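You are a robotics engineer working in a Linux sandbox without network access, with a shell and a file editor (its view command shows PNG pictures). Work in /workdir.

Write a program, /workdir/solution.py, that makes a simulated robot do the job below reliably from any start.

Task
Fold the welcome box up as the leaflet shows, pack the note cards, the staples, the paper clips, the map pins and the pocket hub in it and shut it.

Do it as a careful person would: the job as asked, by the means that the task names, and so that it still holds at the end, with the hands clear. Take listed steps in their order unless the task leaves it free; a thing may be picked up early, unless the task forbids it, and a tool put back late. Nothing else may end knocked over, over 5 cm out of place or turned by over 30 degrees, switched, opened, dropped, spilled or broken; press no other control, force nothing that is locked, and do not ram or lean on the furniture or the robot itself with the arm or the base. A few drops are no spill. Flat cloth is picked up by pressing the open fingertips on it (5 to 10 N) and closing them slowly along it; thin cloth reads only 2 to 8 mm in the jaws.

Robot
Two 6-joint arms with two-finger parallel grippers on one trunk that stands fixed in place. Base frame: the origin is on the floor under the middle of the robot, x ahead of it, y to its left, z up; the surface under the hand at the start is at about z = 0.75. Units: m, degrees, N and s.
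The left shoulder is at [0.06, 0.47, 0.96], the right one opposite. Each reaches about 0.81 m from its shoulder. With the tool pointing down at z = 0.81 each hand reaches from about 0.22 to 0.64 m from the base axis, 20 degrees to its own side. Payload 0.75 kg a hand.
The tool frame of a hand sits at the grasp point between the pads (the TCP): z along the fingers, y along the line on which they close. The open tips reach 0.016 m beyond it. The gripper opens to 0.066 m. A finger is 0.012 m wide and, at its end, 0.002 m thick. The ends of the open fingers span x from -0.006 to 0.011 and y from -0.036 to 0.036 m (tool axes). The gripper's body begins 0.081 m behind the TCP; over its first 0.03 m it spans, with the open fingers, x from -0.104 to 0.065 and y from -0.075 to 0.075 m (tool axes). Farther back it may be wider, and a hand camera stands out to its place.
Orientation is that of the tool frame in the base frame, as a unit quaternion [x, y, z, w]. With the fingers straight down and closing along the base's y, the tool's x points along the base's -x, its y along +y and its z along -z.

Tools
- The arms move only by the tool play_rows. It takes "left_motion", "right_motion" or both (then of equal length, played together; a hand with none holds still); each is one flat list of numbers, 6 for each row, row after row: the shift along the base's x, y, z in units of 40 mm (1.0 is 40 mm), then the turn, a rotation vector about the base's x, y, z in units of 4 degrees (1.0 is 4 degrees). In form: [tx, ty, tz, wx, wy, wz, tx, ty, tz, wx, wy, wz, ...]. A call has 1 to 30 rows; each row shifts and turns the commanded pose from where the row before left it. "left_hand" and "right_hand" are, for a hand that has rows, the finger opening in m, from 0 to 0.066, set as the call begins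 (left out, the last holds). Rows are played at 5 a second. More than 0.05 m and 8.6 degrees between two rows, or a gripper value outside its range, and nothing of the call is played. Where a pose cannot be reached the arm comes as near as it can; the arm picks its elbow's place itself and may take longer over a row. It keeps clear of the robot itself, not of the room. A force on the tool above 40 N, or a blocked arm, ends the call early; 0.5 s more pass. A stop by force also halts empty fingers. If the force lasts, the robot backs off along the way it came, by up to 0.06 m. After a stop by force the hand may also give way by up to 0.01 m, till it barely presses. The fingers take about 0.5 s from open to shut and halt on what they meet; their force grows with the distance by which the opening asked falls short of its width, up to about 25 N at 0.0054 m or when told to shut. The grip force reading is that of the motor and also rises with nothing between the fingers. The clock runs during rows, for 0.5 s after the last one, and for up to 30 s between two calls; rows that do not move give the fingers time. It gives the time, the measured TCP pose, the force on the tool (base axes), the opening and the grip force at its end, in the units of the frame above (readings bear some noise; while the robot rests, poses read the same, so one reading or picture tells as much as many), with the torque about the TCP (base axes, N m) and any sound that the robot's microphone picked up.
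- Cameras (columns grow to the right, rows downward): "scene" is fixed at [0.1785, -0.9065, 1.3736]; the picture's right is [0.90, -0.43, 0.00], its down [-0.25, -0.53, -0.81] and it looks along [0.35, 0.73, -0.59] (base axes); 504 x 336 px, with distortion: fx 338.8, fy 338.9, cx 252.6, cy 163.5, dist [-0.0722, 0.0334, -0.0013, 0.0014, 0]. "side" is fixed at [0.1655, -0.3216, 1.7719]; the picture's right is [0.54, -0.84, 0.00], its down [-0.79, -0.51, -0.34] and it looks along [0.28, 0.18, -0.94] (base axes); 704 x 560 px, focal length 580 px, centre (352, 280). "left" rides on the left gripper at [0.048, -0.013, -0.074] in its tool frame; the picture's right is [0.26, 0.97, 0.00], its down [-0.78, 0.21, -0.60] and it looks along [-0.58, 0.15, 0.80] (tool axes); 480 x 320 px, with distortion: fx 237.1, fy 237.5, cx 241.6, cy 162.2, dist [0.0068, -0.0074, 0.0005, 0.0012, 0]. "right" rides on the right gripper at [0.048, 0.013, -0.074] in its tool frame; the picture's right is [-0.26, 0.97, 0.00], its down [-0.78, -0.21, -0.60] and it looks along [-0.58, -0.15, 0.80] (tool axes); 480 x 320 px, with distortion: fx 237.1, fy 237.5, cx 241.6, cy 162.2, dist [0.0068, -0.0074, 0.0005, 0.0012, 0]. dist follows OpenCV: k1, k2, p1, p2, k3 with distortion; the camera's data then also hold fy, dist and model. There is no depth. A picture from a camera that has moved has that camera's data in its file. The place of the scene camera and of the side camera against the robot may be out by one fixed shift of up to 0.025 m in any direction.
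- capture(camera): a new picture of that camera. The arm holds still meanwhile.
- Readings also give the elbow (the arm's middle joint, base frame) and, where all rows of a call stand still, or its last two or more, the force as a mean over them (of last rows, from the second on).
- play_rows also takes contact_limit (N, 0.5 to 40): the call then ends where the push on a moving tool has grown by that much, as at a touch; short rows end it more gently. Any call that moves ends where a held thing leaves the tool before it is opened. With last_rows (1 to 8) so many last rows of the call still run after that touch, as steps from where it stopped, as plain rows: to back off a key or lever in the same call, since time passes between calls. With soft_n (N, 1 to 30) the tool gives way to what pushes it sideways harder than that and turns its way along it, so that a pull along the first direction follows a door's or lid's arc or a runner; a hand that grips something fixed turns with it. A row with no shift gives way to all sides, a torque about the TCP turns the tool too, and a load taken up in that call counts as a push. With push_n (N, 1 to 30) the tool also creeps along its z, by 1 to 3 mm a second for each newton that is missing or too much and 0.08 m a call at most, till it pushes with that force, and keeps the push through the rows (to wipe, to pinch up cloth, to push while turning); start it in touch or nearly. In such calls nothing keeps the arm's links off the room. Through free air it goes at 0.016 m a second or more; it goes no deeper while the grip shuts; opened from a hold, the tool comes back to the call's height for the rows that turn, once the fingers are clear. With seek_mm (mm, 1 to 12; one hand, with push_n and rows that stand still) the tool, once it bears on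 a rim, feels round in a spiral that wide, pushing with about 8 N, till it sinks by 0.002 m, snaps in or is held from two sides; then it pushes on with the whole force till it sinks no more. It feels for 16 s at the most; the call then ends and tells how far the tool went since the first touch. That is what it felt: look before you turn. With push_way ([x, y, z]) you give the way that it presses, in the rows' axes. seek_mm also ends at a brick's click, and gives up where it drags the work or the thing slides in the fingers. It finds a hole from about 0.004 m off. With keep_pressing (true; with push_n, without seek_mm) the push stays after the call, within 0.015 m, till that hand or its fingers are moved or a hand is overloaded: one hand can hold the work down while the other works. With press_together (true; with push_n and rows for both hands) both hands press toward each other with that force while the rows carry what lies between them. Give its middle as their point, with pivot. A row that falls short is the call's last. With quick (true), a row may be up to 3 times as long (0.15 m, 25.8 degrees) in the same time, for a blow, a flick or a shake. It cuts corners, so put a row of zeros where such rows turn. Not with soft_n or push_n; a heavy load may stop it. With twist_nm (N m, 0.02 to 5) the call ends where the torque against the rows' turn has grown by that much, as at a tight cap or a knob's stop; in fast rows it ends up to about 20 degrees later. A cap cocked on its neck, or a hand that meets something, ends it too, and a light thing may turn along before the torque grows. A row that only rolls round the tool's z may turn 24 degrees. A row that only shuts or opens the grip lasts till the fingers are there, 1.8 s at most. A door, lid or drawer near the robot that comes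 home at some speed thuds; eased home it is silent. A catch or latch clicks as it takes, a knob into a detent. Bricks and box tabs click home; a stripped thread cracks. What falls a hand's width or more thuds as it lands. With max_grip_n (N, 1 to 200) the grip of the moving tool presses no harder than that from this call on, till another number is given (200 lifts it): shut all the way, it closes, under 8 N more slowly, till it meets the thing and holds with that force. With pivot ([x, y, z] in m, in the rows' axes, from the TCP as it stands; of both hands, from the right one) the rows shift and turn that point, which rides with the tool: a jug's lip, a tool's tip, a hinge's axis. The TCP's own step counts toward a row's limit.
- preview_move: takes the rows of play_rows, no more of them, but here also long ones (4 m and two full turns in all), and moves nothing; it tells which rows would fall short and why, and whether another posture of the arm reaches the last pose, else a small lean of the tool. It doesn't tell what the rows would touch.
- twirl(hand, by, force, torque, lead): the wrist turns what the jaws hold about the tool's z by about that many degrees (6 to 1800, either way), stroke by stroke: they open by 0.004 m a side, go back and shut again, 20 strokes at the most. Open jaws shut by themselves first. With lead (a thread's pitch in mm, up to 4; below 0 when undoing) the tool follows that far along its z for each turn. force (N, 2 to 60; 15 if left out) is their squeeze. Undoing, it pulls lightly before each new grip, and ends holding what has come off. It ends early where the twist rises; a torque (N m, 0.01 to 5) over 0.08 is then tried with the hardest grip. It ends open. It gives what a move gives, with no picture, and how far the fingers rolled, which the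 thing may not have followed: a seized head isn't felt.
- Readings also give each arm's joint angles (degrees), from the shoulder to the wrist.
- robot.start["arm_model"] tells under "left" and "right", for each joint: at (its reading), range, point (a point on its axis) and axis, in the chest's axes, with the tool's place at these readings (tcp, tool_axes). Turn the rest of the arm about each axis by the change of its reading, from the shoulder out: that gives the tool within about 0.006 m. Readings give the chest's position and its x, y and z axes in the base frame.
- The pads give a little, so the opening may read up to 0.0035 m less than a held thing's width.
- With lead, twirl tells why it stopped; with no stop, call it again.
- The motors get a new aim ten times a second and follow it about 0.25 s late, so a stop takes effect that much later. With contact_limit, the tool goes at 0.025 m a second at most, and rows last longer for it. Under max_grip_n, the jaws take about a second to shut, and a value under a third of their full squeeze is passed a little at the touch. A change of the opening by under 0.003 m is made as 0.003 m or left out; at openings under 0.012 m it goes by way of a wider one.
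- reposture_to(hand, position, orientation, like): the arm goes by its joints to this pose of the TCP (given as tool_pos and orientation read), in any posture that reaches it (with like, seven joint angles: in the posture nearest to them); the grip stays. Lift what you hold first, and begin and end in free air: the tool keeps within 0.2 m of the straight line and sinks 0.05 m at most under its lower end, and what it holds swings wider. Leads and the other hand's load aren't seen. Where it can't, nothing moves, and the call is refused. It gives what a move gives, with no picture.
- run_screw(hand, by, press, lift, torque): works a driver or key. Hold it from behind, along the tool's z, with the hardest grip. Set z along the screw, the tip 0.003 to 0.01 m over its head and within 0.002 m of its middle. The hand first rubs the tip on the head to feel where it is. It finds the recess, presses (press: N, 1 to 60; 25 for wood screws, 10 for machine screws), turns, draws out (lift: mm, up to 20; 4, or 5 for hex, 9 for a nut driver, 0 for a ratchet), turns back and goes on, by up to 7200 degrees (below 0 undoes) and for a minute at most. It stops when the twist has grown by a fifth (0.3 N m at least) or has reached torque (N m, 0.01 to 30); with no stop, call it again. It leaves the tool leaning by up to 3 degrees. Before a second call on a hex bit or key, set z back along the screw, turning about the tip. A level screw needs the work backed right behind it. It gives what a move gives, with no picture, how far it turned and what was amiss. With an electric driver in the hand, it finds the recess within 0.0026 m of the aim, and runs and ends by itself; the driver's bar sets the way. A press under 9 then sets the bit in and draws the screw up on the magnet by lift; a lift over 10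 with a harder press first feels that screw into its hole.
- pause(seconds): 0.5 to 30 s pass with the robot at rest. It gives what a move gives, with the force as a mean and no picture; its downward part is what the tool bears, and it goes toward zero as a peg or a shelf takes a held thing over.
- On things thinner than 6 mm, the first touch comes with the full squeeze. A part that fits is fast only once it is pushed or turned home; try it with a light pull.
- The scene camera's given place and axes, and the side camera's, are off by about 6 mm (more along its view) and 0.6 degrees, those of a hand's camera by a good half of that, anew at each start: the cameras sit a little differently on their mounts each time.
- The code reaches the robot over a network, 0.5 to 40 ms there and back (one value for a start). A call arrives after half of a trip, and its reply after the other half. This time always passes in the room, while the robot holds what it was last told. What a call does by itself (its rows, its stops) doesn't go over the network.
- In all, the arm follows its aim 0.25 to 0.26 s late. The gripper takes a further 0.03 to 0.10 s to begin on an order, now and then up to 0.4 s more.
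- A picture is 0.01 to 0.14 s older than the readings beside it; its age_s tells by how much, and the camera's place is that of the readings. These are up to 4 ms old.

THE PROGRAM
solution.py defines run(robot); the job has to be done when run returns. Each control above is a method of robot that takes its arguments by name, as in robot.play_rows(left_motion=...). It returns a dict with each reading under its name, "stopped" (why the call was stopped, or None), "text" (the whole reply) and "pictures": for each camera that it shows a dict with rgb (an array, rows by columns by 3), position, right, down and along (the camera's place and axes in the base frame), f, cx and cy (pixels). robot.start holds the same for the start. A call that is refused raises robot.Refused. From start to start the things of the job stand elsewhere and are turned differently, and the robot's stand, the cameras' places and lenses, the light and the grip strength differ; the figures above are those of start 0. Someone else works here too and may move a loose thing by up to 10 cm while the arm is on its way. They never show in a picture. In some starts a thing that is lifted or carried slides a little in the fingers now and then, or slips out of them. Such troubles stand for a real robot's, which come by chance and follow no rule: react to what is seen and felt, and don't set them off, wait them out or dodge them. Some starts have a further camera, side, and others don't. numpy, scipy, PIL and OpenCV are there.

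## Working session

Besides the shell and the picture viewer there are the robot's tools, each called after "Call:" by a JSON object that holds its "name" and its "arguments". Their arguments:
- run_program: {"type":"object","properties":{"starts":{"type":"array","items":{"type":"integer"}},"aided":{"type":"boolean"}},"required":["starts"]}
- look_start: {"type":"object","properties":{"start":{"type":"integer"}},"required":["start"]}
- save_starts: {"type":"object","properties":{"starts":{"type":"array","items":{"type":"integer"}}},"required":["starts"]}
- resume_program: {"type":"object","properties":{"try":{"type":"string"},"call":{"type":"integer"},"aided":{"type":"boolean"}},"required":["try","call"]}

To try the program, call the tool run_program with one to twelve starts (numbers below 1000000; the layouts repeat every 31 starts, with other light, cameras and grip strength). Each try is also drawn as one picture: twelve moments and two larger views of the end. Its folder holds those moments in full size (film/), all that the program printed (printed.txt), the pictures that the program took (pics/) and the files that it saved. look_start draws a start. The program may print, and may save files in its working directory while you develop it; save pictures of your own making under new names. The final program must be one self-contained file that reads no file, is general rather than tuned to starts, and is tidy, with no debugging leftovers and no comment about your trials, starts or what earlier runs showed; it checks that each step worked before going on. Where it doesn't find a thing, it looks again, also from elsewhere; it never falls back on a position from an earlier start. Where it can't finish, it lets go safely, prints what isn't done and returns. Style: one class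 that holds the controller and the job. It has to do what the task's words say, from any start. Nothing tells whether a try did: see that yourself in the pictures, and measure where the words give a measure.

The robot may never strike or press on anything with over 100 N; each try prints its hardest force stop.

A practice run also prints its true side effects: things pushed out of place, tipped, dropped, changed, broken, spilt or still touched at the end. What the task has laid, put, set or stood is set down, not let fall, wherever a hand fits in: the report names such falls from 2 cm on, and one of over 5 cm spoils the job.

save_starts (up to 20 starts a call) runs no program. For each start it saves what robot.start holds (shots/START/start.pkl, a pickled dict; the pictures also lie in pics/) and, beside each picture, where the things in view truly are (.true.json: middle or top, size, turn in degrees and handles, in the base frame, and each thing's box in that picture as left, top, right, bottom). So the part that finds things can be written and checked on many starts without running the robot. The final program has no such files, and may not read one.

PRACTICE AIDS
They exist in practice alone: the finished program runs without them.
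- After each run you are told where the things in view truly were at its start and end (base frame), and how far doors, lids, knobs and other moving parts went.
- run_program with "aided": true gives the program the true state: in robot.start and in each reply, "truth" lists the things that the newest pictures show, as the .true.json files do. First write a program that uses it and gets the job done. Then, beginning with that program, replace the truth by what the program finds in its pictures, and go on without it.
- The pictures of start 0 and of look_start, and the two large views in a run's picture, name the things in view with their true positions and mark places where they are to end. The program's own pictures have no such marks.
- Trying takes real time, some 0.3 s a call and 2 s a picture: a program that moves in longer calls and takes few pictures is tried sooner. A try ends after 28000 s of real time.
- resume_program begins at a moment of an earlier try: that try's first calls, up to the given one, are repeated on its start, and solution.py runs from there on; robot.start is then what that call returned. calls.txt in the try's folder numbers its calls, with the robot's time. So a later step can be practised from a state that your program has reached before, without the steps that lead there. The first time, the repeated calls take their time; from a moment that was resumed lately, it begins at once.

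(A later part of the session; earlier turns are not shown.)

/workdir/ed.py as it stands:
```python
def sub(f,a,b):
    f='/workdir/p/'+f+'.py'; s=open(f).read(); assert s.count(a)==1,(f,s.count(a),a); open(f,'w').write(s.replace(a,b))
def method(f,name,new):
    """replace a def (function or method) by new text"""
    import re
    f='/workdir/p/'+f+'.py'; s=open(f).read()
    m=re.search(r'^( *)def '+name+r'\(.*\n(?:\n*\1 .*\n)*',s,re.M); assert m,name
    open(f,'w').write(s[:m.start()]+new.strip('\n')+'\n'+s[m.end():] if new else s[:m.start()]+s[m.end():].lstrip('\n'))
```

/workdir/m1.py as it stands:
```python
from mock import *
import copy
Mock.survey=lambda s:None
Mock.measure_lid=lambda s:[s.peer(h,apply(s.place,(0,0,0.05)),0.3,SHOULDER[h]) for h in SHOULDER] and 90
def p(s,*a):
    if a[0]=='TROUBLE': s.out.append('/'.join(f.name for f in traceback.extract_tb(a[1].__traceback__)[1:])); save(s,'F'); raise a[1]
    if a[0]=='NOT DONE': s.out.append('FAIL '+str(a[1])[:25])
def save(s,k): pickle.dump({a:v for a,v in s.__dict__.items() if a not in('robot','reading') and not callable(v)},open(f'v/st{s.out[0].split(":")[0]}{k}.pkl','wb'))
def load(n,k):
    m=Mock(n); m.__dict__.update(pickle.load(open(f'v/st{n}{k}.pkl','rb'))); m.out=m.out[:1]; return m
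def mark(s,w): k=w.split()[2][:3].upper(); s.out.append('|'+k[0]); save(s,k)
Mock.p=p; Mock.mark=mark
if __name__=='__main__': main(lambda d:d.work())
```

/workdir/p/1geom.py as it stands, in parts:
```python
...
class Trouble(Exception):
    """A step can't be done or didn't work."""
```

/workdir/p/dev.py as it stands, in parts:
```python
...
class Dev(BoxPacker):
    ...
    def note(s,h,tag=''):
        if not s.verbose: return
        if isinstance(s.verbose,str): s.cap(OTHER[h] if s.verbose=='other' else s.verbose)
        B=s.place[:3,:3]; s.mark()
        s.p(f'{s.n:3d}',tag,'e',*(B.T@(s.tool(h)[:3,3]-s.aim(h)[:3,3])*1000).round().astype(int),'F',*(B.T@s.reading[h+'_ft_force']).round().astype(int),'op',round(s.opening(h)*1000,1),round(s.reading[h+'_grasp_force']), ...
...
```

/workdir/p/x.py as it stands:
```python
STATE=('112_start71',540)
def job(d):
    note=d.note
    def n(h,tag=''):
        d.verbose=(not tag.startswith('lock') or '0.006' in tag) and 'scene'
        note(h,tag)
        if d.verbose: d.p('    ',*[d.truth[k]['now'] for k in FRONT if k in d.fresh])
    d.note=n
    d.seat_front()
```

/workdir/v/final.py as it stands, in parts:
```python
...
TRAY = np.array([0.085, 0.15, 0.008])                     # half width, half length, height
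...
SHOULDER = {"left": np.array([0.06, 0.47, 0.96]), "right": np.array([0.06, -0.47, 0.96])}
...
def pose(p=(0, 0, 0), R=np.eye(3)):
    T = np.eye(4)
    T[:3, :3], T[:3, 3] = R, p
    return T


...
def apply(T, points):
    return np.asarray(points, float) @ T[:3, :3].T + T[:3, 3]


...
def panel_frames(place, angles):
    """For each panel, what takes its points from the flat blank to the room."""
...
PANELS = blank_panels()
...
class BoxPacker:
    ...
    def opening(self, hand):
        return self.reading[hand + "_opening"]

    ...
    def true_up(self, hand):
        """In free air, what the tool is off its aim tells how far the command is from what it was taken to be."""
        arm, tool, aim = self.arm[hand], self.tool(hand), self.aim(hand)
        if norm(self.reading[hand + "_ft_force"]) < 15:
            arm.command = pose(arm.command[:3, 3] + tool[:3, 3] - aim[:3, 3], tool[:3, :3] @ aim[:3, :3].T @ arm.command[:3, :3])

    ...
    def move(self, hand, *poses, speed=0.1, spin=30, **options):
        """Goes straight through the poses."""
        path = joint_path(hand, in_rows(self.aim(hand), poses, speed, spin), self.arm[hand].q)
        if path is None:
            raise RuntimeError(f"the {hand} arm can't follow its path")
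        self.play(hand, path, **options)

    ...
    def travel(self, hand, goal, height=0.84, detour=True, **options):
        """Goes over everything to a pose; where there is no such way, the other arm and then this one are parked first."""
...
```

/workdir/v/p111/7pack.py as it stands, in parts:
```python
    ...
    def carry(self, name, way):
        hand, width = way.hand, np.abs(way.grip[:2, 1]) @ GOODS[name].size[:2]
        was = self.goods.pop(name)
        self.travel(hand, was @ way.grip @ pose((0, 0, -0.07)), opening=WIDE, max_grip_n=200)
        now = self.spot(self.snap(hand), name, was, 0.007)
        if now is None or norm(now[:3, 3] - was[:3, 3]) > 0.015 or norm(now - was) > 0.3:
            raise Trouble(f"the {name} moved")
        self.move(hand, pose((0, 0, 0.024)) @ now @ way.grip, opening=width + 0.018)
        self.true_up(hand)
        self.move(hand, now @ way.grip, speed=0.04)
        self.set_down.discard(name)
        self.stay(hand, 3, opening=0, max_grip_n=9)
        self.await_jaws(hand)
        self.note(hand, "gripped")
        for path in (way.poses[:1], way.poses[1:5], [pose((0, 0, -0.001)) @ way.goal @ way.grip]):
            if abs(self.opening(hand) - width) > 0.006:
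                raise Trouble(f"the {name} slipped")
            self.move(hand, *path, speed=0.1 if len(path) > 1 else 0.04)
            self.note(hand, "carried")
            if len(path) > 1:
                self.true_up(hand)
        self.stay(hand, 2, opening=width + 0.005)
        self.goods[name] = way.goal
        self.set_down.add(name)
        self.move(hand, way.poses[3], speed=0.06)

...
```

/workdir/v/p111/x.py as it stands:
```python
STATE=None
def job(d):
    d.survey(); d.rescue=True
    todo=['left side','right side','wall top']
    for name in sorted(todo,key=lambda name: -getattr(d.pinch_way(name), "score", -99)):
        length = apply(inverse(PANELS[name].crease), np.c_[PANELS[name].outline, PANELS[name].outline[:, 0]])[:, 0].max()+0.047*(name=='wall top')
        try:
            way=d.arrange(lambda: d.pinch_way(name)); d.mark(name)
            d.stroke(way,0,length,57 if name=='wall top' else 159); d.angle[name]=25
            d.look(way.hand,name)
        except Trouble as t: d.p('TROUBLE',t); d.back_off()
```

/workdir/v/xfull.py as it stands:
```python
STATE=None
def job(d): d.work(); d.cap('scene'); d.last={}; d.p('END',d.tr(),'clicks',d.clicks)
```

```bash
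cd /workdir; python3 - <<'E'
from ed import *
sub('p/7pack.py','''        for path in (way.poses[:1], way.poses[1:5], [pose((0, 0, -0.001)) @ way.goal @ way.grip]):
            if abs(self.opening(hand) - width) > 0.006:
                raise Trouble(f"the {name} slipped")
            self.move(hand, *path, speed=0.1 if len(path) > 1 else 0.04)
            self.note(hand, "carried")
            if len(path) > 1:
                self.true_up(hand)
''','''        back = [now @ way.grip]
        try:
            for path in (way.poses[:1], way.poses[1:4], way.poses[4:5], [pose((0, 0, -0.001)) @ way.goal @ way.grip]):
                if abs(self.opening(hand) - width) > 0.006:
                    raise Trouble(f"the {name} slipped")
                self.move(hand, *path, speed=0.1 if path[0][2, 3] > way.poses[0][2, 3] else 0.05)
                self.note(hand, "carried")
                if len(back := back + path) == 6:
                    self.true_up(hand)
        except Trouble:
            if self.opening(hand) > 0.01:                 # what is still held goes back to where it lay
                self.move(hand, *back[::-1], speed=0.05)
            raise
''')
E
sleep 420; ./mm
```

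```text
0 sh11 cpu22 ; 1 sh12 F>r15 B>l16 cpu22 ; 2 sh7 E>l16 F>r16 B>l17 S>l18 N>l27 cpu48 ; 3 sh9 cpu20 ; 4 sh9 cpu17 ; 5 sh10 F>r13 cpu32 ; 6 sh10 cpu22 ; 7 sh7 F>r13 cpu21 ; 8:(52,-32,163) |B >(49,-35,163) r5 >(51,-35,147) r4 |S >(46,-29,179) r3 r4 >(43,-29,171) r5 >(40,-44,3) r12 |E r3 raise_front/arrange/arrange FAIL there is no place where t T566 cpu91
9 sh9 B>r14 F>r16 cpu20 ; 10 sh8 F>r14 cpu17 ; 11 sh12 F>r13 B>l13 cpu29 ; 12 sh8 F>r14 cpu20 ; 13 sh6 S>r14 F>r16 cpu21 ; 14 sh9 F>r13 cpu18 ; 15 sh10 cpu21 ; 16 sh9 cpu25 ; 17 sh12 E>r28 F>l18 F>l15 cpu87 ; 18 sh13 cpu25 ; 19 sh8 F>r13 P>l13 cpu22 ; 20 sh9 N>l15 cpu22 ; 21 sh11 cpu33 ; 22 sh10 S>l22 N>r25 cpu33 ; 23 sh10 F>r14 S>l13 P>l13 cpu27 ; 24 sh11 cpu21 ; 25 sh9 E>l16 B>l15 cpu31 ; 26 sh8 F>r14 cpu30 ; 27 sh8 B>r21 cpu23 ; 28 sh10 E>l13 F>r15 cpu25 ; 29 sh7 F>r13 N>l13 cpu20 ; 30 sh8 cpu20 ; Traceback (most recent call last):
  File "<stdin>", line 2, in <module>
  File "/workdir/ed.py", line 2, in sub
    f='/workdir/p/'+f+'.py'; s=open(f).read(); assert s.count(a)==1,(f,s.count(a),a); open(f,'w').write(s.replace(a,b))
                               ~~~~^^^
FileNotFoundError: [Errno 2] No such file or directory: '/workdir/p/p/7pack.py.py'
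```

```bash
cd /workdir; python3 - <<'E'
from ed import *
sub('7pack','''            self.move(hand, *path, speed=0.1 if len(path) > 1 else 0.04)
''','''            try:
                self.move(hand, *path, speed=0.1 if len(path) > 1 else 0.04)
            except Trouble:                               # what is still held goes back to where it lay
                self.travel(hand, now @ way.grip, way.poses[1][2, 3])
                raise
''')
E
cat mock.py; ls shots/8 shots/8/pics; grep '^17\|^22\|^2:' v/mock.txt
```

```text
from lib import *
import traceback
EDGE={}
class Mock(BoxPacker):
    def __init__(s,n):
        st=pickle.load(open(f'shots/{n}/start.pkl','rb')); super().__init__(Rec(start=st,Refused=KeyError)); s.out=[]; s.rows=0; s.tr=things(n)
        s.place=truebox(s.tr); V=[]
        try: s.tray,s.near_limit,s.far_limit=pickle.load(open(f'v/map{n}.pkl','rb'))
        except OSError:
            for c in ('scene','side'):
                v=view_of(st['pictures'][c]); v.pose=s.place@inverse(search_box(v,[s.place],s.angle,0.06,0.004)[0])@v.pose; V.append(v)
            s.map_table(V)
            c=np.array([s.tr[k]['centre'] for k in ('note cards','map pins','pocket hub') if k in s.tr])
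            if norm(s.tray[:2,3]-(c[0]+c[1:].mean(0))[:2]/2)>0.05:
                d=c[1:].mean(0)-c[0]; s.tray=pose((*(c[0]+c[1:].mean(0))[:2]/2,TABLE),rot_z(np.arctan2(d[1],d[0])+np.pi/2)); print('tray fixed',n)
            pickle.dump((s.tray,s.near_limit,s.far_limit),open(f'v/map{n}.pkl','wb'))
        for h in SHOULDER: s.park(h)
    def p(s,*a): pass
    def note(s,*a): pass
    def mark(s,*a): pass
    def play(s,hand,path,opening=None,force=None,**o):
        a=s.arm[hand]; a.q=path[-1]; s.rows+=len(path)+2.5
        if opening is not None: a.opening=opening
        if force is not None: a.force=np.array(force,float)
    def reposture(s,h,q): s.arm[h].q=q; s.out.append('REPOST')
    def joints(s,h): return s.arm[h].q
    def tool(s,h): return s.aim(h)
    def opening(s,h): return s.arm[h].opening
    def true_up(s,h): pass
    def catch_up(s,h): pass
    def press(s,h,n): s.stay(h,4,force=(0,0,-n))
    def wait(s,t): s.rows+=5*t
    def snap(s,h): return Rec(q=s.arm[h].q,pose=s.aim(h)@SIGHT)
    def track(s,v,e,names,reach,earlier=None):
        s.clicks=2
        if earlier and len(sys.argv)==2: c=apply(inverse(s.crease(names[0])),v.pose[:3,3]); print(names[0],round(e[names[0]]),round(deg(np.arctan2(c[2],c[0]-.045))),round(c[1]*100),round(bearing(s,e,names[0],v.pose[:3,3])[2],2),end=" | ")
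        return Rec(sure=True,place=s.place,angles=e,hits=1,share=1)
    def shift_box(s,g): s.out.append(f'>({g[0,3]*100:.0f},{g[1,3]*100:.0f},{deg(heading(g))%360:.0f})'); super().shift_box(g)
    def arrange(s,*a):
        w=super().arrange(*a); t=f'{w.hand[0]}{-w.score:.0f}'
        if t!=s.out[-1]: s.out.append(t)
        return w
def dry(n):
    m=Mock(n); t=time.time(); m.out.append(f'{n}:({m.place[0,3]*100:.0f},{m.place[1,3]*100:.0f},{deg(heading(m.place))%360:.0f})')
    try: job(m)
    except Trouble as e: m.out.append('FAIL '+str(e)[:40]+' in '+'/'.join(f.name for f in traceback.extract_tb(e.__traceback__)[2:5]))
    return ' '.join(m.out)+f' T{m.rows/5:.0f} cpu{time.time()-t:.0f}'
def main(j):
    global job; job=j
    from multiprocessing import Pool
    cv2.setNumThreads(1)
    for r in Pool(2).imap(dry,[int(a) for a in sys.argv[1:]] or range(31)): print(r,flush=True)
def why(s,hand,poses,opening,others=(),touch=np.inf):
    path=joint_path(hand,in_rows(poses[0],poses,0.2,40))
    if path is None: return print('nopath',[None if joints_for(hand,T) is None else deg(joints_for(hand,T)).round().astype(int).tolist() for T in (poses[0],poses[len(poses)//2],poses[-1])])
    f,b=(np.vstack(p) for p in zip(*[arm_points(hand,q,opening) for q in path])); w=np.vstack([f,b]); l=np.vstack([f[f[:,2]>touch],b]); x,y,z=w.T
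    g=dict(stand=np.maximum(x-.198,z-.865).min(),far=(np.interp(y,*s.far_limit)-x+.7*(z-TABLE)).min(),tray=(outside(apply(inverse(s.tray),w),-TRAY-(0,0,1),TRAY+(0,0,.018))-.004).min(),table=l[:,2].min()-TABLE-.002,edge=np.maximum(s.table_room(f)-.005,3*(f[:,2]-TABLE-.006)).min())
    for n,F in panel_frames(s.place,s.angle).items(): g[n]=outside(apply(inverse(F),l),*PANELS[n].extent).min()-.005
    if len(others): g['other']=cKDTree(others).query(w)[0].min()-.04
    q=deg(path); print({k:round(v*1000) for k,v in g.items() if v<.008},'jr',round(min(map(joint_room,path))),'q5',q[:,4].min().round(),'q3',q[:,2].min().round(),'swing',np.abs(np.diff(q,axis=0)).sum().round()); return path
def resumed(run,call):
    m=Mock(int(run.split('start')[1])%31); st=pickle.load(open(f'runs/{run}/states.pkl','rb'))[call]
    m.__dict__.update({k:v for k,v in st.items() if k not in('n',)}); m.out=['']; return m
def _spot(s,view,name,near,reach):
    t=s.tr[name]; return s.goods.setdefault(name,near if reach==0.007 else s.resting(pose(t['centre'],rot_z(rad(t['yaw'])))))
def _carry(s,name,way):
    s.opening=lambda h:np.abs(way.grip[:2,1])@GOODS[name].size[:2]; s.out.append(name[-4:]+'%d/%d'%tuple(abs(deg(way.grip[:2,2])).round())); BoxPacker.carry(s,name,way); del s.opening
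Mock.spot=_spot; Mock.carry=_carry
shots/8:
pics
start.pkl

shots/8/pics:
000_left.json
000_left.png
000_left.true.json
000_right.json
000_right.png
000_right.true.json
000_scene.json
000_scene.png
000_scene.true.json
000_side.json
000_side.png
000_side.true.json
2:(46,-25,168) |B r5 r7 |S r3 r4 >(43,-28,176) r5 >(40,-25,192) r12 |E r3 l10 >(36,-13,160) l16 r0 |F >(43,-16,144) r4 >(49,-19,168) r3 >(37,-13,168) r8 r16 |B l17 pins38/0 |M l11 ples18/0 |S >(33,-13,184) l18 lips18/9 |P l12 ards29/0 |N l27  hub38/7 |P r8 |L T1495 cpu48
17:(42,-27,352) |B >(37,-21,352) r6 >(45,-24,352) r4 |S r10 >(42,-24,344) r5 r7 r3 |E r3 >(36,-21,336) r28 >(34,-21,8) r5 r1 |F >(34,-30,8) r4 >(34,-36,336) r5 >(37,-36,360) r4 >(36,-18,336) l18 l15 |B >(43,-6,72) l3 pins10/0 |M >(42,-3,80) l3 ples18/0 |S >(42,-0,184) l4 lips18/0 |P l2 ards10/10 |N l10  hub29/9 |P r9 |L T1565 cpu87
22:(48,-19,180) |B >(42,-19,180) r10 >(47,-22,148) r4 |S r6 r7 >(42,-28,156) r6 >(39,-22,180) r8 |E r4 l6 >(38,-10,180) l11 r0 |F >(45,-10,156) r4 >(50,-10,180) r10 r3 >(44,-7,180) r4 r12 |B l12 pins38/0 |M l4 ples18/0 |S >(39,-7,172) l22 lips18/9 |P l7 ards38/0 |N >(38,-13,180) r25  hub38/7 |P r12 |L T1547 cpu33
```

View /workdir/shots/8/pics/000_side.png

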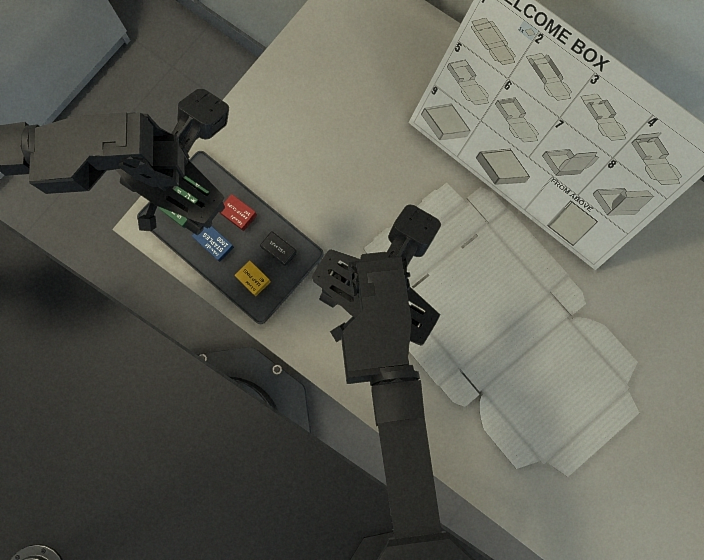

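```bash
cd /workdir; cat > t34.py <<'E'
from m1 import *
def draw(m,fn,places=()):
    S=800; im=np.full((640,960,3),255,np.uint8)
    P=lambda p:np.int32(np.c_[(0.3-np.array(p)[...,1].ravel())*S,(0.85-np.array(p)[...,0].ravel())*S])
    for ys,xs in (m.near_limit,m.far_limit): cv2.polylines(im,[P(np.c_[xs,ys])],False,(0,0,255))
    cv2.polylines(im,[P(apply(m.tray,np.array([(1,1,0),(1,-1,0),(-1,-1,0),(-1,1,0)])*TRAY))],True,(0,0,0),2)
    cv2.circle(im,tuple(P([SHOULDER['right']])[0]),int(.11*S),(0,0,0))
    for pl,c in zip((m.place,*places),((255,0,0),(0,160,0),(160,0,160),(0,160,160))):
        for k,F in panel_frames(pl,m.angle).items(): o=PANELS[k].outline; cv2.polylines(im,[P(apply(F,np.c_[o,0*o[:,0]]))],True,c)
    for x in np.arange(.1,.9,.1): cv2.putText(im,f'{x:.1f}',(0,int((.85-x)*S)),0,.4,(0,0,0))
    for y in np.arange(-.8,.3,.1): cv2.putText(im,f'{y:.1f}',(int((.3-y)*S),630),0,.4,(0,0,0))
    cv2.imwrite(fn,cv2.resize(im,None,fx=.7,fy=.7,interpolation=cv2.INTER_AREA))
if __name__=='__main__':
    m=load(8,'SID'); draw(m,'v/a.png',[load(8,'EAR').place])
E
python3 t34.py
```

```text
(no output)
```

View /workdir/v/a.png

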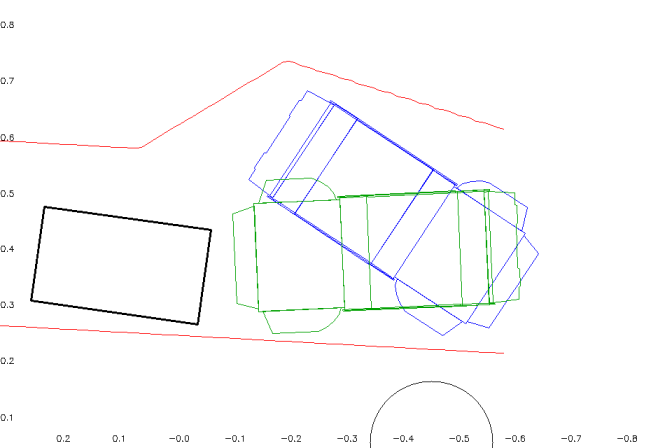

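```bash
cd /workdir; cp v/xfull.py p/x.py; ./mk; rm -rf v/p113; cp -r p v/p113
```

```text
(no output)
```

Call:
{"name": "run_program", "arguments": {"starts": [69,71,81,73,79,77,78,80,83,84,85,87], "aided": true}}

```text
start 69: the program ran to its end; ended at 2007 s after 1001 calls; force stops 0; side effects: none; picture: runs/114_start69/film.png
truly, at the start (base frame, m): welcome box middle [0.452, -0.203, 0.751], turned 160.0 degrees; note cards middle [0.547, 0.265, 0.763], turned -26.0 degrees; welcome box inside top [0.452, -0.205, 0.753], turned 160.0 degrees; staples middle [0.481, 0.203, 0.762], turned 59.0 degrees; paper clips middle [0.539, 0.173, 0.764], turned 64.0 degrees; map pins middle [0.43, 0.121, 0.764], turned 57.0 degrees; pocket hub middle [0.49, 0.089, 0.762], turned 63.0 degrees; welcome box right side middle [0.334, -0.16, 0.751], turned to 0.0 degrees (shut 90.0, open 0.0); welcome box right front ear middle [0.372, -0.059, 0.751], turned to -0.0 degrees (shut 90.0, open 0.0); welcome box right back ear middle [0.298, -0.259, 0.751], turned to 0.0 degrees (shut 90.0, open 0.0); welcome box front wall middle [0.489, -0.104, 0.751], turned to -0.0 degrees (shut 90.0, open 0.0); welcome box wall top middle [0.498, -0.078, 0.751], turned to -0.0 degrees (shut 90.0, open 0.0); welcome box inner wall middle [0.508, -0.053, 0.751], turned to -0.0 degrees (shut 90.0, open 0.0); welcome box back wall middle [0.416, -0.303, 0.751], turned to -0.0 degrees (shut 90.0, open 0.0); goods tray middle [0.499, 0.179, 0.754], turned -29.0 degrees; welcome box right lid wing middle [0.271, -0.36, 0.751], turned to 0.0 degrees (shut 90.0, open 0.0)
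truly, at the end (base frame, m): welcome box middle [0.322, -0.051, 0.751], turned -178.0 degrees; note cards middle [0.319, -0.069, 0.762], turned -88.0 degrees; welcome box inside top [0.322, -0.053, 0.753], turned -178.0 degrees; staples middle [0.269, -0.028, 0.761], turned 92.0 degrees; paper clips middle [0.373, -0.024, 0.763], turned 92.0 degrees; map pins middle [0.273, -0.102, 0.763], turned 92.0 degrees; pocket hub middle [0.376, -0.091, 0.761], turned 91.0 degrees; welcome box back wall middle [0.325, -0.134, 0.776], turned to 87.4 degrees (shut 90.0, open 0.0); welcome box right back ear middle [0.251, -0.132, 0.775], turned to 90.6 degrees (shut 90.0, open 0.0); welcome box left back ear middle [0.399, -0.126, 0.775], turned to 91.1 degrees (shut 90.0, open 0.0); goods tray middle [0.499, 0.179, 0.754], turned -29.0 degrees; box leaflet middle [0.708, -0.349, 0.883], turned -106.0 degrees; welcome box lid middle [0.323, -0.059, 0.8], turned to 92.2 degrees (shut 90.0, open 0.0); welcome box right lid wing middle [0.227, -0.059, 0.782], turned to 93.3 degrees (shut 90.0, open 0.0); welcome box left lid wing middle [0.418, -0.052, 0.782], turned to 95.3 degrees (shut 90.0, open 0.0); welcome box wall top middle [0.319, 0.027, 0.8], turned to 89.5 degrees (shut 90.0, open 0.0)
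truly, parts that move: welcome box right side turns from 90 (shut) to 0 (open) degrees: 0 at the start, 0 to 149.2 on the way, 91.6 at the end; welcome box right front ear turns from 90 (shut) to 0 (open) degrees: -0 at the start, -32.4 to 148 on the way, 89.6 at the end; welcome box right back ear turns from 90 (shut) to 0 (open) degrees: 0 at the start, -33 to 152.6 on the way, 90.6 at the end; welcome box front wall turns from 90 (shut) to 0 (open) degrees: -0 at the start, -2.6 to 90.7 on the way, 89.4 at the end; welcome box wall top turns from 90 (shut) to 0 (open) degrees: -0 at the start, -0 to 98.4 on the way, 89.5 at the end; welcome box inner wall turns from 90 (shut) to 0 (open) degrees: -0 at the start, -1 to 110.2 on the way, 89.7 at the end; welcome box back wall turns from 90 (shut) to 0 (open) degrees: -0 at the start, -1.3 to 90.6 on the way, 87.4 at the end; welcome box right lid wing turns from 90 (shut) to 0 (open) degrees: 0 at the start, 0 to 158.9 on the way, 93.3 at the end

start 71: the program ran to its end; ended at 2227 s after 1088 calls; force stops 0; side effects: none; picture: runs/114_start71/film.png
truly, at the start (base frame, m): welcome box middle [0.336, -0.223, 0.751], turned -166.0 degrees; note cards middle [0.459, 0.167, 0.763], turned 36.0 degrees; welcome box inside top [0.336, -0.225, 0.753], turned -166.0 degrees; staples middle [0.483, 0.079, 0.762], turned 121.0 degrees; paper clips middle [0.537, 0.117, 0.764], turned 126.0 degrees; map pins middle [0.532, -0.004, 0.764], turned 119.0 degrees; pocket hub middle [0.588, 0.035, 0.762], turned 125.0 degrees; welcome box front wall middle [0.311, -0.12, 0.751], turned to -0.0 degrees (shut 90.0, open 0.0); welcome box wall top middle [0.305, -0.093, 0.751], turned to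 -0.0 degrees (shut 90.0, open 0.0); welcome box inner wall middle [0.298, -0.067, 0.751], turned to 0.0 degrees (shut 90.0, open 0.0); goods tray middle [0.513, 0.084, 0.754], turned 33.0 degrees; welcome box left front ear middle [0.433, -0.089, 0.751], turned to -0.0 degrees (shut 90.0, open 0.0); welcome box right front ear middle [0.189, -0.148, 0.751], turned to -0.0 degrees (shut 90.0, open 0.0); welcome box left side middle [0.458, -0.193, 0.751], turned to 0.0 degrees (shut 90.0, open 0.0); welcome box right side middle [0.214, -0.252, 0.751], turned to 0.0 degrees (shut 90.0, open 0.0); welcome box back wall middle [0.361, -0.326, 0.751], turned to -0.0 degrees (shut 90.0, open 0.0)
truly, at the end (base frame, m): welcome box middle [0.339, -0.091, 0.751], turned -173.0 degrees; note cards middle [0.338, -0.101, 0.762], turned 96.0 degrees; welcome box inside top [0.339, -0.092, 0.753], turned -173.0 degrees; staples middle [0.282, -0.075, 0.761], turned 97.0 degrees; paper clips middle [0.389, -0.055, 0.763], turned 96.0 degrees; map pins middle [0.292, -0.138, 0.763], turned 97.0 degrees; pocket hub middle [0.398, -0.121, 0.761], turned 95.0 degrees; welcome box back wall middle [0.348, -0.173, 0.776], turned to 87.2 degrees (shut 90.0, open 0.0); welcome box right back ear middle [0.274, -0.177, 0.775], turned to 89.8 degrees (shut 90.0, open 0.0); welcome box left back ear middle [0.422, -0.16, 0.776], turned to 89.4 degrees (shut 90.0, open 0.0); welcome box lid middle [0.339, -0.098, 0.803], turned to 90.0 degrees (shut 90.0, open 0.0); welcome box right lid wing middle [0.244, -0.105, 0.785], turned to 94.9 degrees (shut 90.0, open 0.0); box leaflet middle [0.692, -0.384, 0.883], turned -99.0 degrees; welcome box right side middle [0.238, -0.102, 0.776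], turned to 91.5 degrees (shut 90.0, open 0.0); welcome box left lid wing middle [0.434, -0.083, 0.785], turned to 93.6 degrees (shut 90.0, open 0.0); welcome box left side middle [0.439, -0.079, 0.776], turned to 89.9 degrees (shut 90.0, open 0.0)
truly, parts that move: welcome box front wall turns from 90 (shut) to 0 (open) degrees: -0 at the start, -5.7 to 90.7 on the way, 89.4 at the end; welcome box wall top turns from 90 (shut) to 0 (open) degrees: -0 at the start, -0.2 to 98.7 on the way, 89.6 at the end; welcome box inner wall turns from 90 (shut) to 0 (open) degrees: 0 at the start, -1.2 to 110.6 on the way, 89.6 at the end; welcome box left front ear turns from 90 (shut) to 0 (open) degrees: -0 at the start, -27.9 to 147.5 on the way, 89.6 at the end; welcome box right front ear turns from 90 (shut) to 0 (open) degrees: -0 at the start, -74 to 147.3 on the way, 89.6 at the end; welcome box left side turns from 90 (shut) to 0 (open) degrees: 0 at the start, 0 to 148.2 on the way, 89.9 at the end; welcome box right side turns from 90 (shut) to 0 (open) degrees: 0 at the start, 0 to 160.2 on the way, 91.5 at the end; welcome box back wall turns from 90 (shut) to 0 (open) degrees: -0 at the start, -1.1 to 90.6 on the way, 87.2 at the end

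start 81: the program ran to its end; ended at 2075 s after 1032 calls; force stops 0; side effects: none; picture: runs/114_start81/film.png
truly, at the start (base frame, m): welcome box middle [0.393, -0.211, 0.751], turned -173.0 degrees; note cards middle [0.71, 0.206, 0.763], turned -55.0 degrees; welcome box inside top [0.393, -0.212, 0.753], turned -173.0 degrees; staples middle [0.622, 0.185, 0.762], turned 30.0 degrees; paper clips middle [0.658, 0.13, 0.764], turned 35.0 degrees; map pins middle [0.537, 0.138, 0.764], turned 28.0 degrees; pocket hub middle [0.574, 0.081, 0.762], turned 34.0 degrees; welcome box front wall middle [0.381, -0.105, 0.751], turned to -0.0 degrees (shut 90.0, open 0.0); welcome box right front ear middle [0.256, -0.118, 0.751], turned to -0.0 degrees (shut 90.0, open 0.0); welcome box wall top middle [0.377, -0.078, 0.751], turned to -0.0 degrees (shut 90.0, open 0.0); welcome box right side middle [0.268, -0.225, 0.751], turned to 0.0 degrees (shut 90.0, open 0.0); welcome box inner wall middle [0.374, -0.052, 0.751], turned to -0.0 degrees (shut 90.0, open 0.0); welcome box left front ear middle [0.505, -0.089, 0.751], turned to -0.0 degrees (shut 90.0, open 0.0); welcome box back wall middle [0.405, -0.316, 0.751], turned to -0.0 degrees (shut 90.0, open 0.0); welcome box right back ear middle [0.28, -0.33, 0.751], turned to 0.0 degrees (shut 90.0, open 0.0); welcome box left side middle [0.518, -0.196, 0.751], turned to 0.0 degrees (shut 90.0, open 0.0)
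truly, at the end (base frame, m): welcome box middle [0.357, -0.048, 0.751], turned -171.0 degrees; note cards middle [0.358, -0.055, 0.762], turned -83.0 degrees; welcome box inside top [0.357, -0.05, 0.753], turned -171.0 degrees; staples middle [0.299, -0.035, 0.761], turned -80.0 degrees; paper clips middle [0.407, -0.014, 0.763], turned -82.0 degrees; map pins middle [0.311, -0.09, 0.763], turned -81.0 degrees; pocket hub middle [0.423, -0.076, 0.761], turned -81.0 degrees; welcome box right back ear middle [0.296, -0.136, 0.775], turned to 90.9 degrees (shut 90.0, open 0.0); welcome box back wall middle [0.37, -0.13, 0.776], turned to 87.4 degrees (shut 90.0, open 0.0); welcome box left back ear middle [0.442, -0.114, 0.775], turned to 91.0 degrees (shut 90.0, open 0.0); box leaflet middle [0.697, -0.362, 0.883], turned -96.0 degrees; welcome box lid middle [0.358, -0.055, 0.8], turned to 92.3 degrees (shut 90.0, open 0.0); welcome box right lid wing middle [0.263, -0.066, 0.781], turned to 94.8 degrees (shut 90.0, open 0.0); welcome box right side middle [0.257, -0.063, 0.776], turned to 91.6 degrees (shut 90.0, open 0.0); welcome box wall top middle [0.345, 0.03, 0.8], turned to 89.8 degrees (shut 90.0, open 0.0); welcome box front wall middle [0.345, 0.033, 0.776], turned to 89.4 degrees (shut 90.0, open 0.0)
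truly, parts that move: welcome box front wall turns from 90 (shut) to 0 (open) degrees: -0 at the start, -3 to 90.9 on the way, 89.4 at the end; welcome box right front ear turns from 90 (shut) to 0 (open) degrees: -0 at the start, -27.9 to 147.5 on the way, 89.6 at the end; welcome box wall top turns from 90 (shut) to 0 (open) degrees: -0 at the start, -0.1 to 98.7 on the way, 89.8 at the end; welcome box right side turns from 90 (shut) to 0 (open) degrees: 0 at the start, 0 to 146.6 on the way, 91.6 at the end; welcome box inner wall turns from 90 (shut) to 0 (open) degrees: -0 at the start, -0 to 109.5 on the way, 89.3 at the end; welcome box left front ear turns from 90 (shut) to 0 (open) degrees: -0 at the start, -59.2 to 147.4 on the way, 89.6 at the end; welcome box back wall turns from 90 (shut) to 0 (open) degrees: -0 at the start, -1.1 to 90.6 on the way, 87.4 at the end; welcome box right back ear turns from 90 (shut) to 0 (open) degrees: 0 at the start, -27.9 to 154.2 on the way, 90.9 at the end

start 73: the program ran to its end; ended at 2140 s after 1033 calls; force stops 0; side effects: none; picture: runs/114_start73/film.png
truly, at the start (base frame, m): welcome box middle [0.484, -0.318, 0.751], turned 31.0 degrees; note cards middle [0.48, 0.163, 0.763], turned 78.0 degrees; welcome box inside top [0.483, -0.317, 0.753], turned 31.0 degrees; staples middle [0.556, 0.113, 0.762], turned 163.0 degrees; paper clips middle [0.571, 0.178, 0.764], turned 168.0 degrees; map pins middle [0.648, 0.084, 0.764], turned 161.0 degrees; pocket hub middle [0.664, 0.15, 0.762], turned 167.0 degrees; welcome box lid middle [0.379, -0.14, 0.751], turned to -0.0 degrees (shut 90.0, open 0.0); welcome box back wall middle [0.43, -0.227, 0.751], turned to -0.0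 degrees (shut 90.0, open 0.0); welcome box left lid wing middle [0.278, -0.196, 0.751], turned to 0.0 degrees (shut 90.0, open 0.0); welcome box left back ear middle [0.323, -0.291, 0.751], turned to 0.0 degrees (shut 90.0, open 0.0); welcome box lid flap middle [0.331, -0.058, 0.751], turned to 0.0 degrees (shut 90.0, open 0.0); welcome box right lid wing middle [0.477, -0.079, 0.751], turned to 0.0 degrees (shut 90.0, open 0.0); welcome box right back ear middle [0.539, -0.164, 0.751], turned to 0.0 degrees (shut 90.0, open 0.0); welcome box left side middle [0.376, -0.382, 0.751], turned to 0.0 degrees (shut 90.0, open 0.0); welcome box right side middle [0.592, -0.254, 0.751], turned to 0.0 degrees (shut 90.0, open 0.0)
truly, at the end (base frame, m): welcome box middle [0.358, -0.01, 0.751], turned 168.0 degrees; note cards middle [0.353, -0.018, 0.762], turned 79.0 degrees; welcome box inside top [0.358, -0.011, 0.753], turned 168.0 degrees; staples middle [0.308, 0.025, 0.761], turned 77.0 degrees; paper clips middle [0.416, 0.007, 0.763], turned 79.0 degrees; map pins middle [0.297, -0.041, 0.763], turned 79.0 degrees; pocket hub middle [0.405, -0.053, 0.761], turned 77.0 degrees; welcome box left back ear middle [0.415, -0.101, 0.775], turned to 89.4 degrees (shut 90.0, open 0.0); welcome box back wall middle [0.342, -0.091, 0.776], turned to 87.1 degrees (shut 90.0, open 0.0); welcome box right front ear middle [0.304, 0.082, 0.775], turned to 89.6 degrees (shut 90.0, open 0.0); welcome box wall top middle [0.374, 0.067, 0.8], turned to 85.5 degrees (shut 90.0, open 0.0); welcome box front wall middle [0.375, 0.071, 0.776], turned to 89.4 degrees (shut 90.0, open 0.0); welcome box lid flap middle [0.372, 0.059, 0.791], turned to 89.7 degrees (shut 90.0, open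 0.0); welcome box inner wall middle [0.373, 0.064, 0.776], turned to 93.6 degrees (shut 90.0, open 0.0); goods tray middle [0.574, 0.144, 0.754], turned 73.0 degrees; welcome box lid middle [0.357, -0.017, 0.805], turned to 88.9 degrees (shut 90.0, open 0.0)
truly, parts that move: welcome box lid turns from 90 (shut) to 0 (open) degrees: -0 at the start, -1.4 to 90.1 on the way, 88.9 at the end; welcome box back wall turns from 90 (shut) to 0 (open) degrees: -0 at the start, -2.1 to 90.6 on the way, 87.1 at the end; welcome box left lid wing turns from 90 (shut) to 0 (open) degrees: 0 at the start, 0 to 160.1 on the way, 95.3 at the end; welcome box left back ear turns from 90 (shut) to 0 (open) degrees: 0 at the start, -27.9 to 152.5 on the way, 89.4 at the end; welcome box lid flap turns from 90 (shut) to 0 (open) degrees: 0 at the start, 0 to 120.3 on the way, 89.7 at the end; welcome box right lid wing turns from 90 (shut) to 0 (open) degrees: 0 at the start, 0 to 159.5 on the way, 93.2 at the end; welcome box right back ear turns from 90 (shut) to 0 (open) degrees: 0 at the start, -27.9 to 154.3 on the way, 90.2 at the end; welcome box left side turns from 90 (shut) to 0 (open) degrees: 0 at the start, 0 to 146.6 on the way, 90.4 at the end

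start 79: the program ran to its end; ended at 629 s after 290 calls; force stops 0; side effects: kit box on the floor; picture: runs/114_start79/film.png
truly, at the start (base frame, m): welcome box middle [0.42, -0.274, 0.751], turned -8.0 degrees; note cards middle [0.579, 0.179, 0.763], turned -97.0 degrees; welcome box inside top [0.42, -0.272, 0.753], turned -8.0 degrees; staples middle [0.499, 0.221, 0.762], turned -12.0 degrees; paper clips middle [0.49, 0.156, 0.764], turned -7.0 degrees; map pins middle [0.404, 0.241, 0.764], turned -14.0 degrees; pocket hub middle [0.395, 0.174, 0.762], turned -8.0 degrees; goods tray middle [0.483, 0.196, 0.754], turned -100.0 degrees; welcome box lid flap middle [0.462, 0.025, 0.751], turned to 0.0 degrees (shut 90.0, open 0.0); welcome box left back ear middle [0.31, -0.152, 0.751], turned to 0.0 degrees (shut 90.0, open 0.0); welcome box left lid wing middle [0.334, -0.051, 0.751], turned to 0.0 degrees (shut 90.0, open 0.0); welcome box lid middle [0.448, -0.07, 0.751], turned to 0.0 degrees (shut 90.0, open 0.0); welcome box left side middle [0.295, -0.256, 0.751], turned to 0.0 degrees (shut 90.0, open 0.0); welcome box back wall middle [0.434, -0.169, 0.751], turned to -0.0 degrees (shut 90.0, open 0.0); welcome box right lid wing middle [0.563, -0.083, 0.751], turned to 0.0 degrees (shut 90.0, open 0.0); welcome box left front ear middle [0.28, -0.363, 0.751], turned to -0.0 degrees (shut 90.0, open 0.0)
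truly, at the end (base frame, m): welcome box middle [0.058, -0.479, 0.002], turned -116.0 degrees; note cards middle [0.579, 0.179, 0.763], turned -97.0 degrees; staples middle [0.499, 0.221, 0.762], turned -12.0 degrees; paper clips middle [0.49, 0.156, 0.764], turned -7.0 degrees; map pins middle [0.404, 0.241, 0.764], turned -14.0 degrees; pocket hub middle [0.395, 0.174, 0.762], turned -8.0 degrees; goods tray middle [0.483, 0.196, 0.754], turned -100.0 degrees
truly, parts that move: welcome box lid flap turns from 90 (shut) to 0 (open) degrees: 0 at the start, 0 to 0 on the way, 0 at the end; welcome box left back ear turns from 90 (shut) to 0 (open) degrees: 0 at the start, 0 to 0 on the way, 0 at the end; welcome box left lid wing turns from 90 (shut) to 0 (open) degrees: 0 at the start, 0 to 0 on the way, 0 at the end; welcome box lid turns from 90 (shut) to 0 (open) degrees: 0 at the start, 0 to 0 on the way, 0 at the end; welcome box left side turns from 90 (shut) to 0 (open) degrees: 0 at the start, 0 to 0 on the way, 0 at the end; welcome box back wall turns from 90 (shut) to 0 (open) degrees: -0 at the start, -0.2 to 0.1 on the way, -0 at the end; welcome box right lid wing turns from 90 (shut) to 0 (open) degrees: 0 at the start, 0 to 0 on the way, 0 at the end; welcome box left front ear turns from 90 (shut) to 0 (open) degrees: -0 at the start, -0 to -0 on the way, -0 at the end
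Not done: raising the sides, turning the ears in, locking the front wall, raising the back wall, packing the map pins, packing the staples, packing the paper clips, packing the note cards, packing the pocket hub, shutting the lid; the box can't be made out.

start 77: the program ran to its end; ended at 2405 s after 1222 calls; force stops 1, the hardest at 40 N; side effects: none; picture: runs/114_start77/film.png
truly, at the start (base frame, m): welcome box middle [0.349, -0.087, 0.751], turned -179.0 degrees; note cards middle [0.477, 0.352, 0.763], turned -9.0 degrees; welcome box inside top [0.349, -0.089, 0.753], turned -179.0 degrees; staples middle [0.431, 0.274, 0.762], turned 76.0 degrees; paper clips middle [0.496, 0.262, 0.764], turned 81.0 degrees; map pins middle [0.407, 0.18, 0.764], turned 74.0 degrees; pocket hub middle [0.474, 0.167, 0.762], turned 80.0 degrees; welcome box front wall middle [0.347, 0.019, 0.751], turned to -0.0 degrees (shut 90.0, open 0.0); welcome box wall top middle [0.346, 0.046, 0.751], turned to -0.0 degrees (shut 90.0, open 0.0); welcome box inner wall middle [0.345, 0.073, 0.751], turned to -0.0 degrees (shut 90.0, open 0.0); welcome box left front ear middle [0.472, 0.023, 0.751], turned to -0.0 degrees (shut 90.0, open 0.0); welcome box right front ear middle [0.221, 0.018, 0.751], turned to -0.0 degrees (shut 90.0, open 0.0); welcome box left side middle [0.474, -0.085, 0.751], turned to 0.0 degrees (shut 90.0, open 0.0); welcome box right side middle [0.223, -0.09, 0.751], turned to 0.0 degrees (shut 90.0, open 0.0); welcome box back wall middle [0.351, -0.193, 0.751], turned to -0.0 degrees (shut 90.0, open 0.0); welcome box left back ear middle [0.476, -0.19, 0.751], turned to 0.0 degrees (shut 90.0, open 0.0)
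truly, at the end (base frame, m): welcome box middle [0.373, -0.001, 0.751], turned -175.0 degrees; note cards middle [0.372, -0.012, 0.762], turned -86.0 degrees; welcome box inside top [0.373, -0.003, 0.753], turned -175.0 degrees; staples middle [0.316, 0.016, 0.761], turned 95.0 degrees; paper clips middle [0.425, 0.03, 0.763], turned 95.0 degrees; map pins middle [0.321, -0.047, 0.763], turned 96.0 degrees; pocket hub middle [0.431, -0.033, 0.761], turned 95.0 degrees; goods tray middle [0.456, 0.26, 0.754], turned -13.0 degrees; welcome box wall top middle [0.366, 0.077, 0.8], turned to 89.9 degrees (shut 90.0, open 0.0); welcome box right back ear middle [0.307, -0.086, 0.775], turned to 90.2 degrees (shut 90.0, open 0.0); welcome box front wall middle [0.366, 0.08, 0.776], turned to 89.4 degrees (shut 90.0, open 0.0); welcome box back wall middle [0.381, -0.084, 0.776], turned to 87.4 degrees (shut 90.0, open 0.0); welcome box inner wall middle [0.367, 0.073, 0.776], turned to 89.3 degrees (shut 90.0, open 0.0); welcome box lid flap middle [0.367, 0.069, 0.78], turned to 87.2 degrees (shut 90.0, open 0.0); welcome box right front ear middle [0.295, 0.07, 0.775], turned to 89.6 degrees (shut 90.0, open 0.0); welcome box left front ear middle [0.439, 0.083, 0.776], turned to 89.6 degrees (shut 90.0, open 0.0)
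truly, parts that move: welcome box front wall turns from 90 (shut) to 0 (open) degrees: -0 at the start, -2.1 to 90.9 on the way, 89.4 at the end; welcome box wall top turns from 90 (shut) to 0 (open) degrees: -0 at the start, -0 to 97.8 on the way, 89.9 at the end; welcome box inner wall turns from 90 (shut) to 0 (open) degrees: -0 at the start, -1.1 to 109.7 on the way, 89.3 at the end; welcome box left front ear turns from 90 (shut) to 0 (open) degrees: -0 at the start, -26.2 to 148.1 on the way, 89.6 at the end; welcome box right front ear turns from 90 (shut) to 0 (open) degrees: -0 at the start, -27.8 to 147 on the way, 89.6 at the end; welcome box left side turns from 90 (shut) to 0 (open) degrees: 0 at the start, 0 to 147.1 on the way, 89.2 at the end; welcome box right side turns from 90 (shut) to 0 (open) degrees: 0 at the start, 0 to 148 on the way, 91.5 at the end; welcome box back wall turns from 90 (shut) to 0 (open) degrees: -0 at the start, -1.3 to 90.6 on the way, 87.4 at the end

start 78: the program ran to its end; ended at 1950 s after 960 calls; force stops 0; side effects: none; picture: runs/114_start78/film.png
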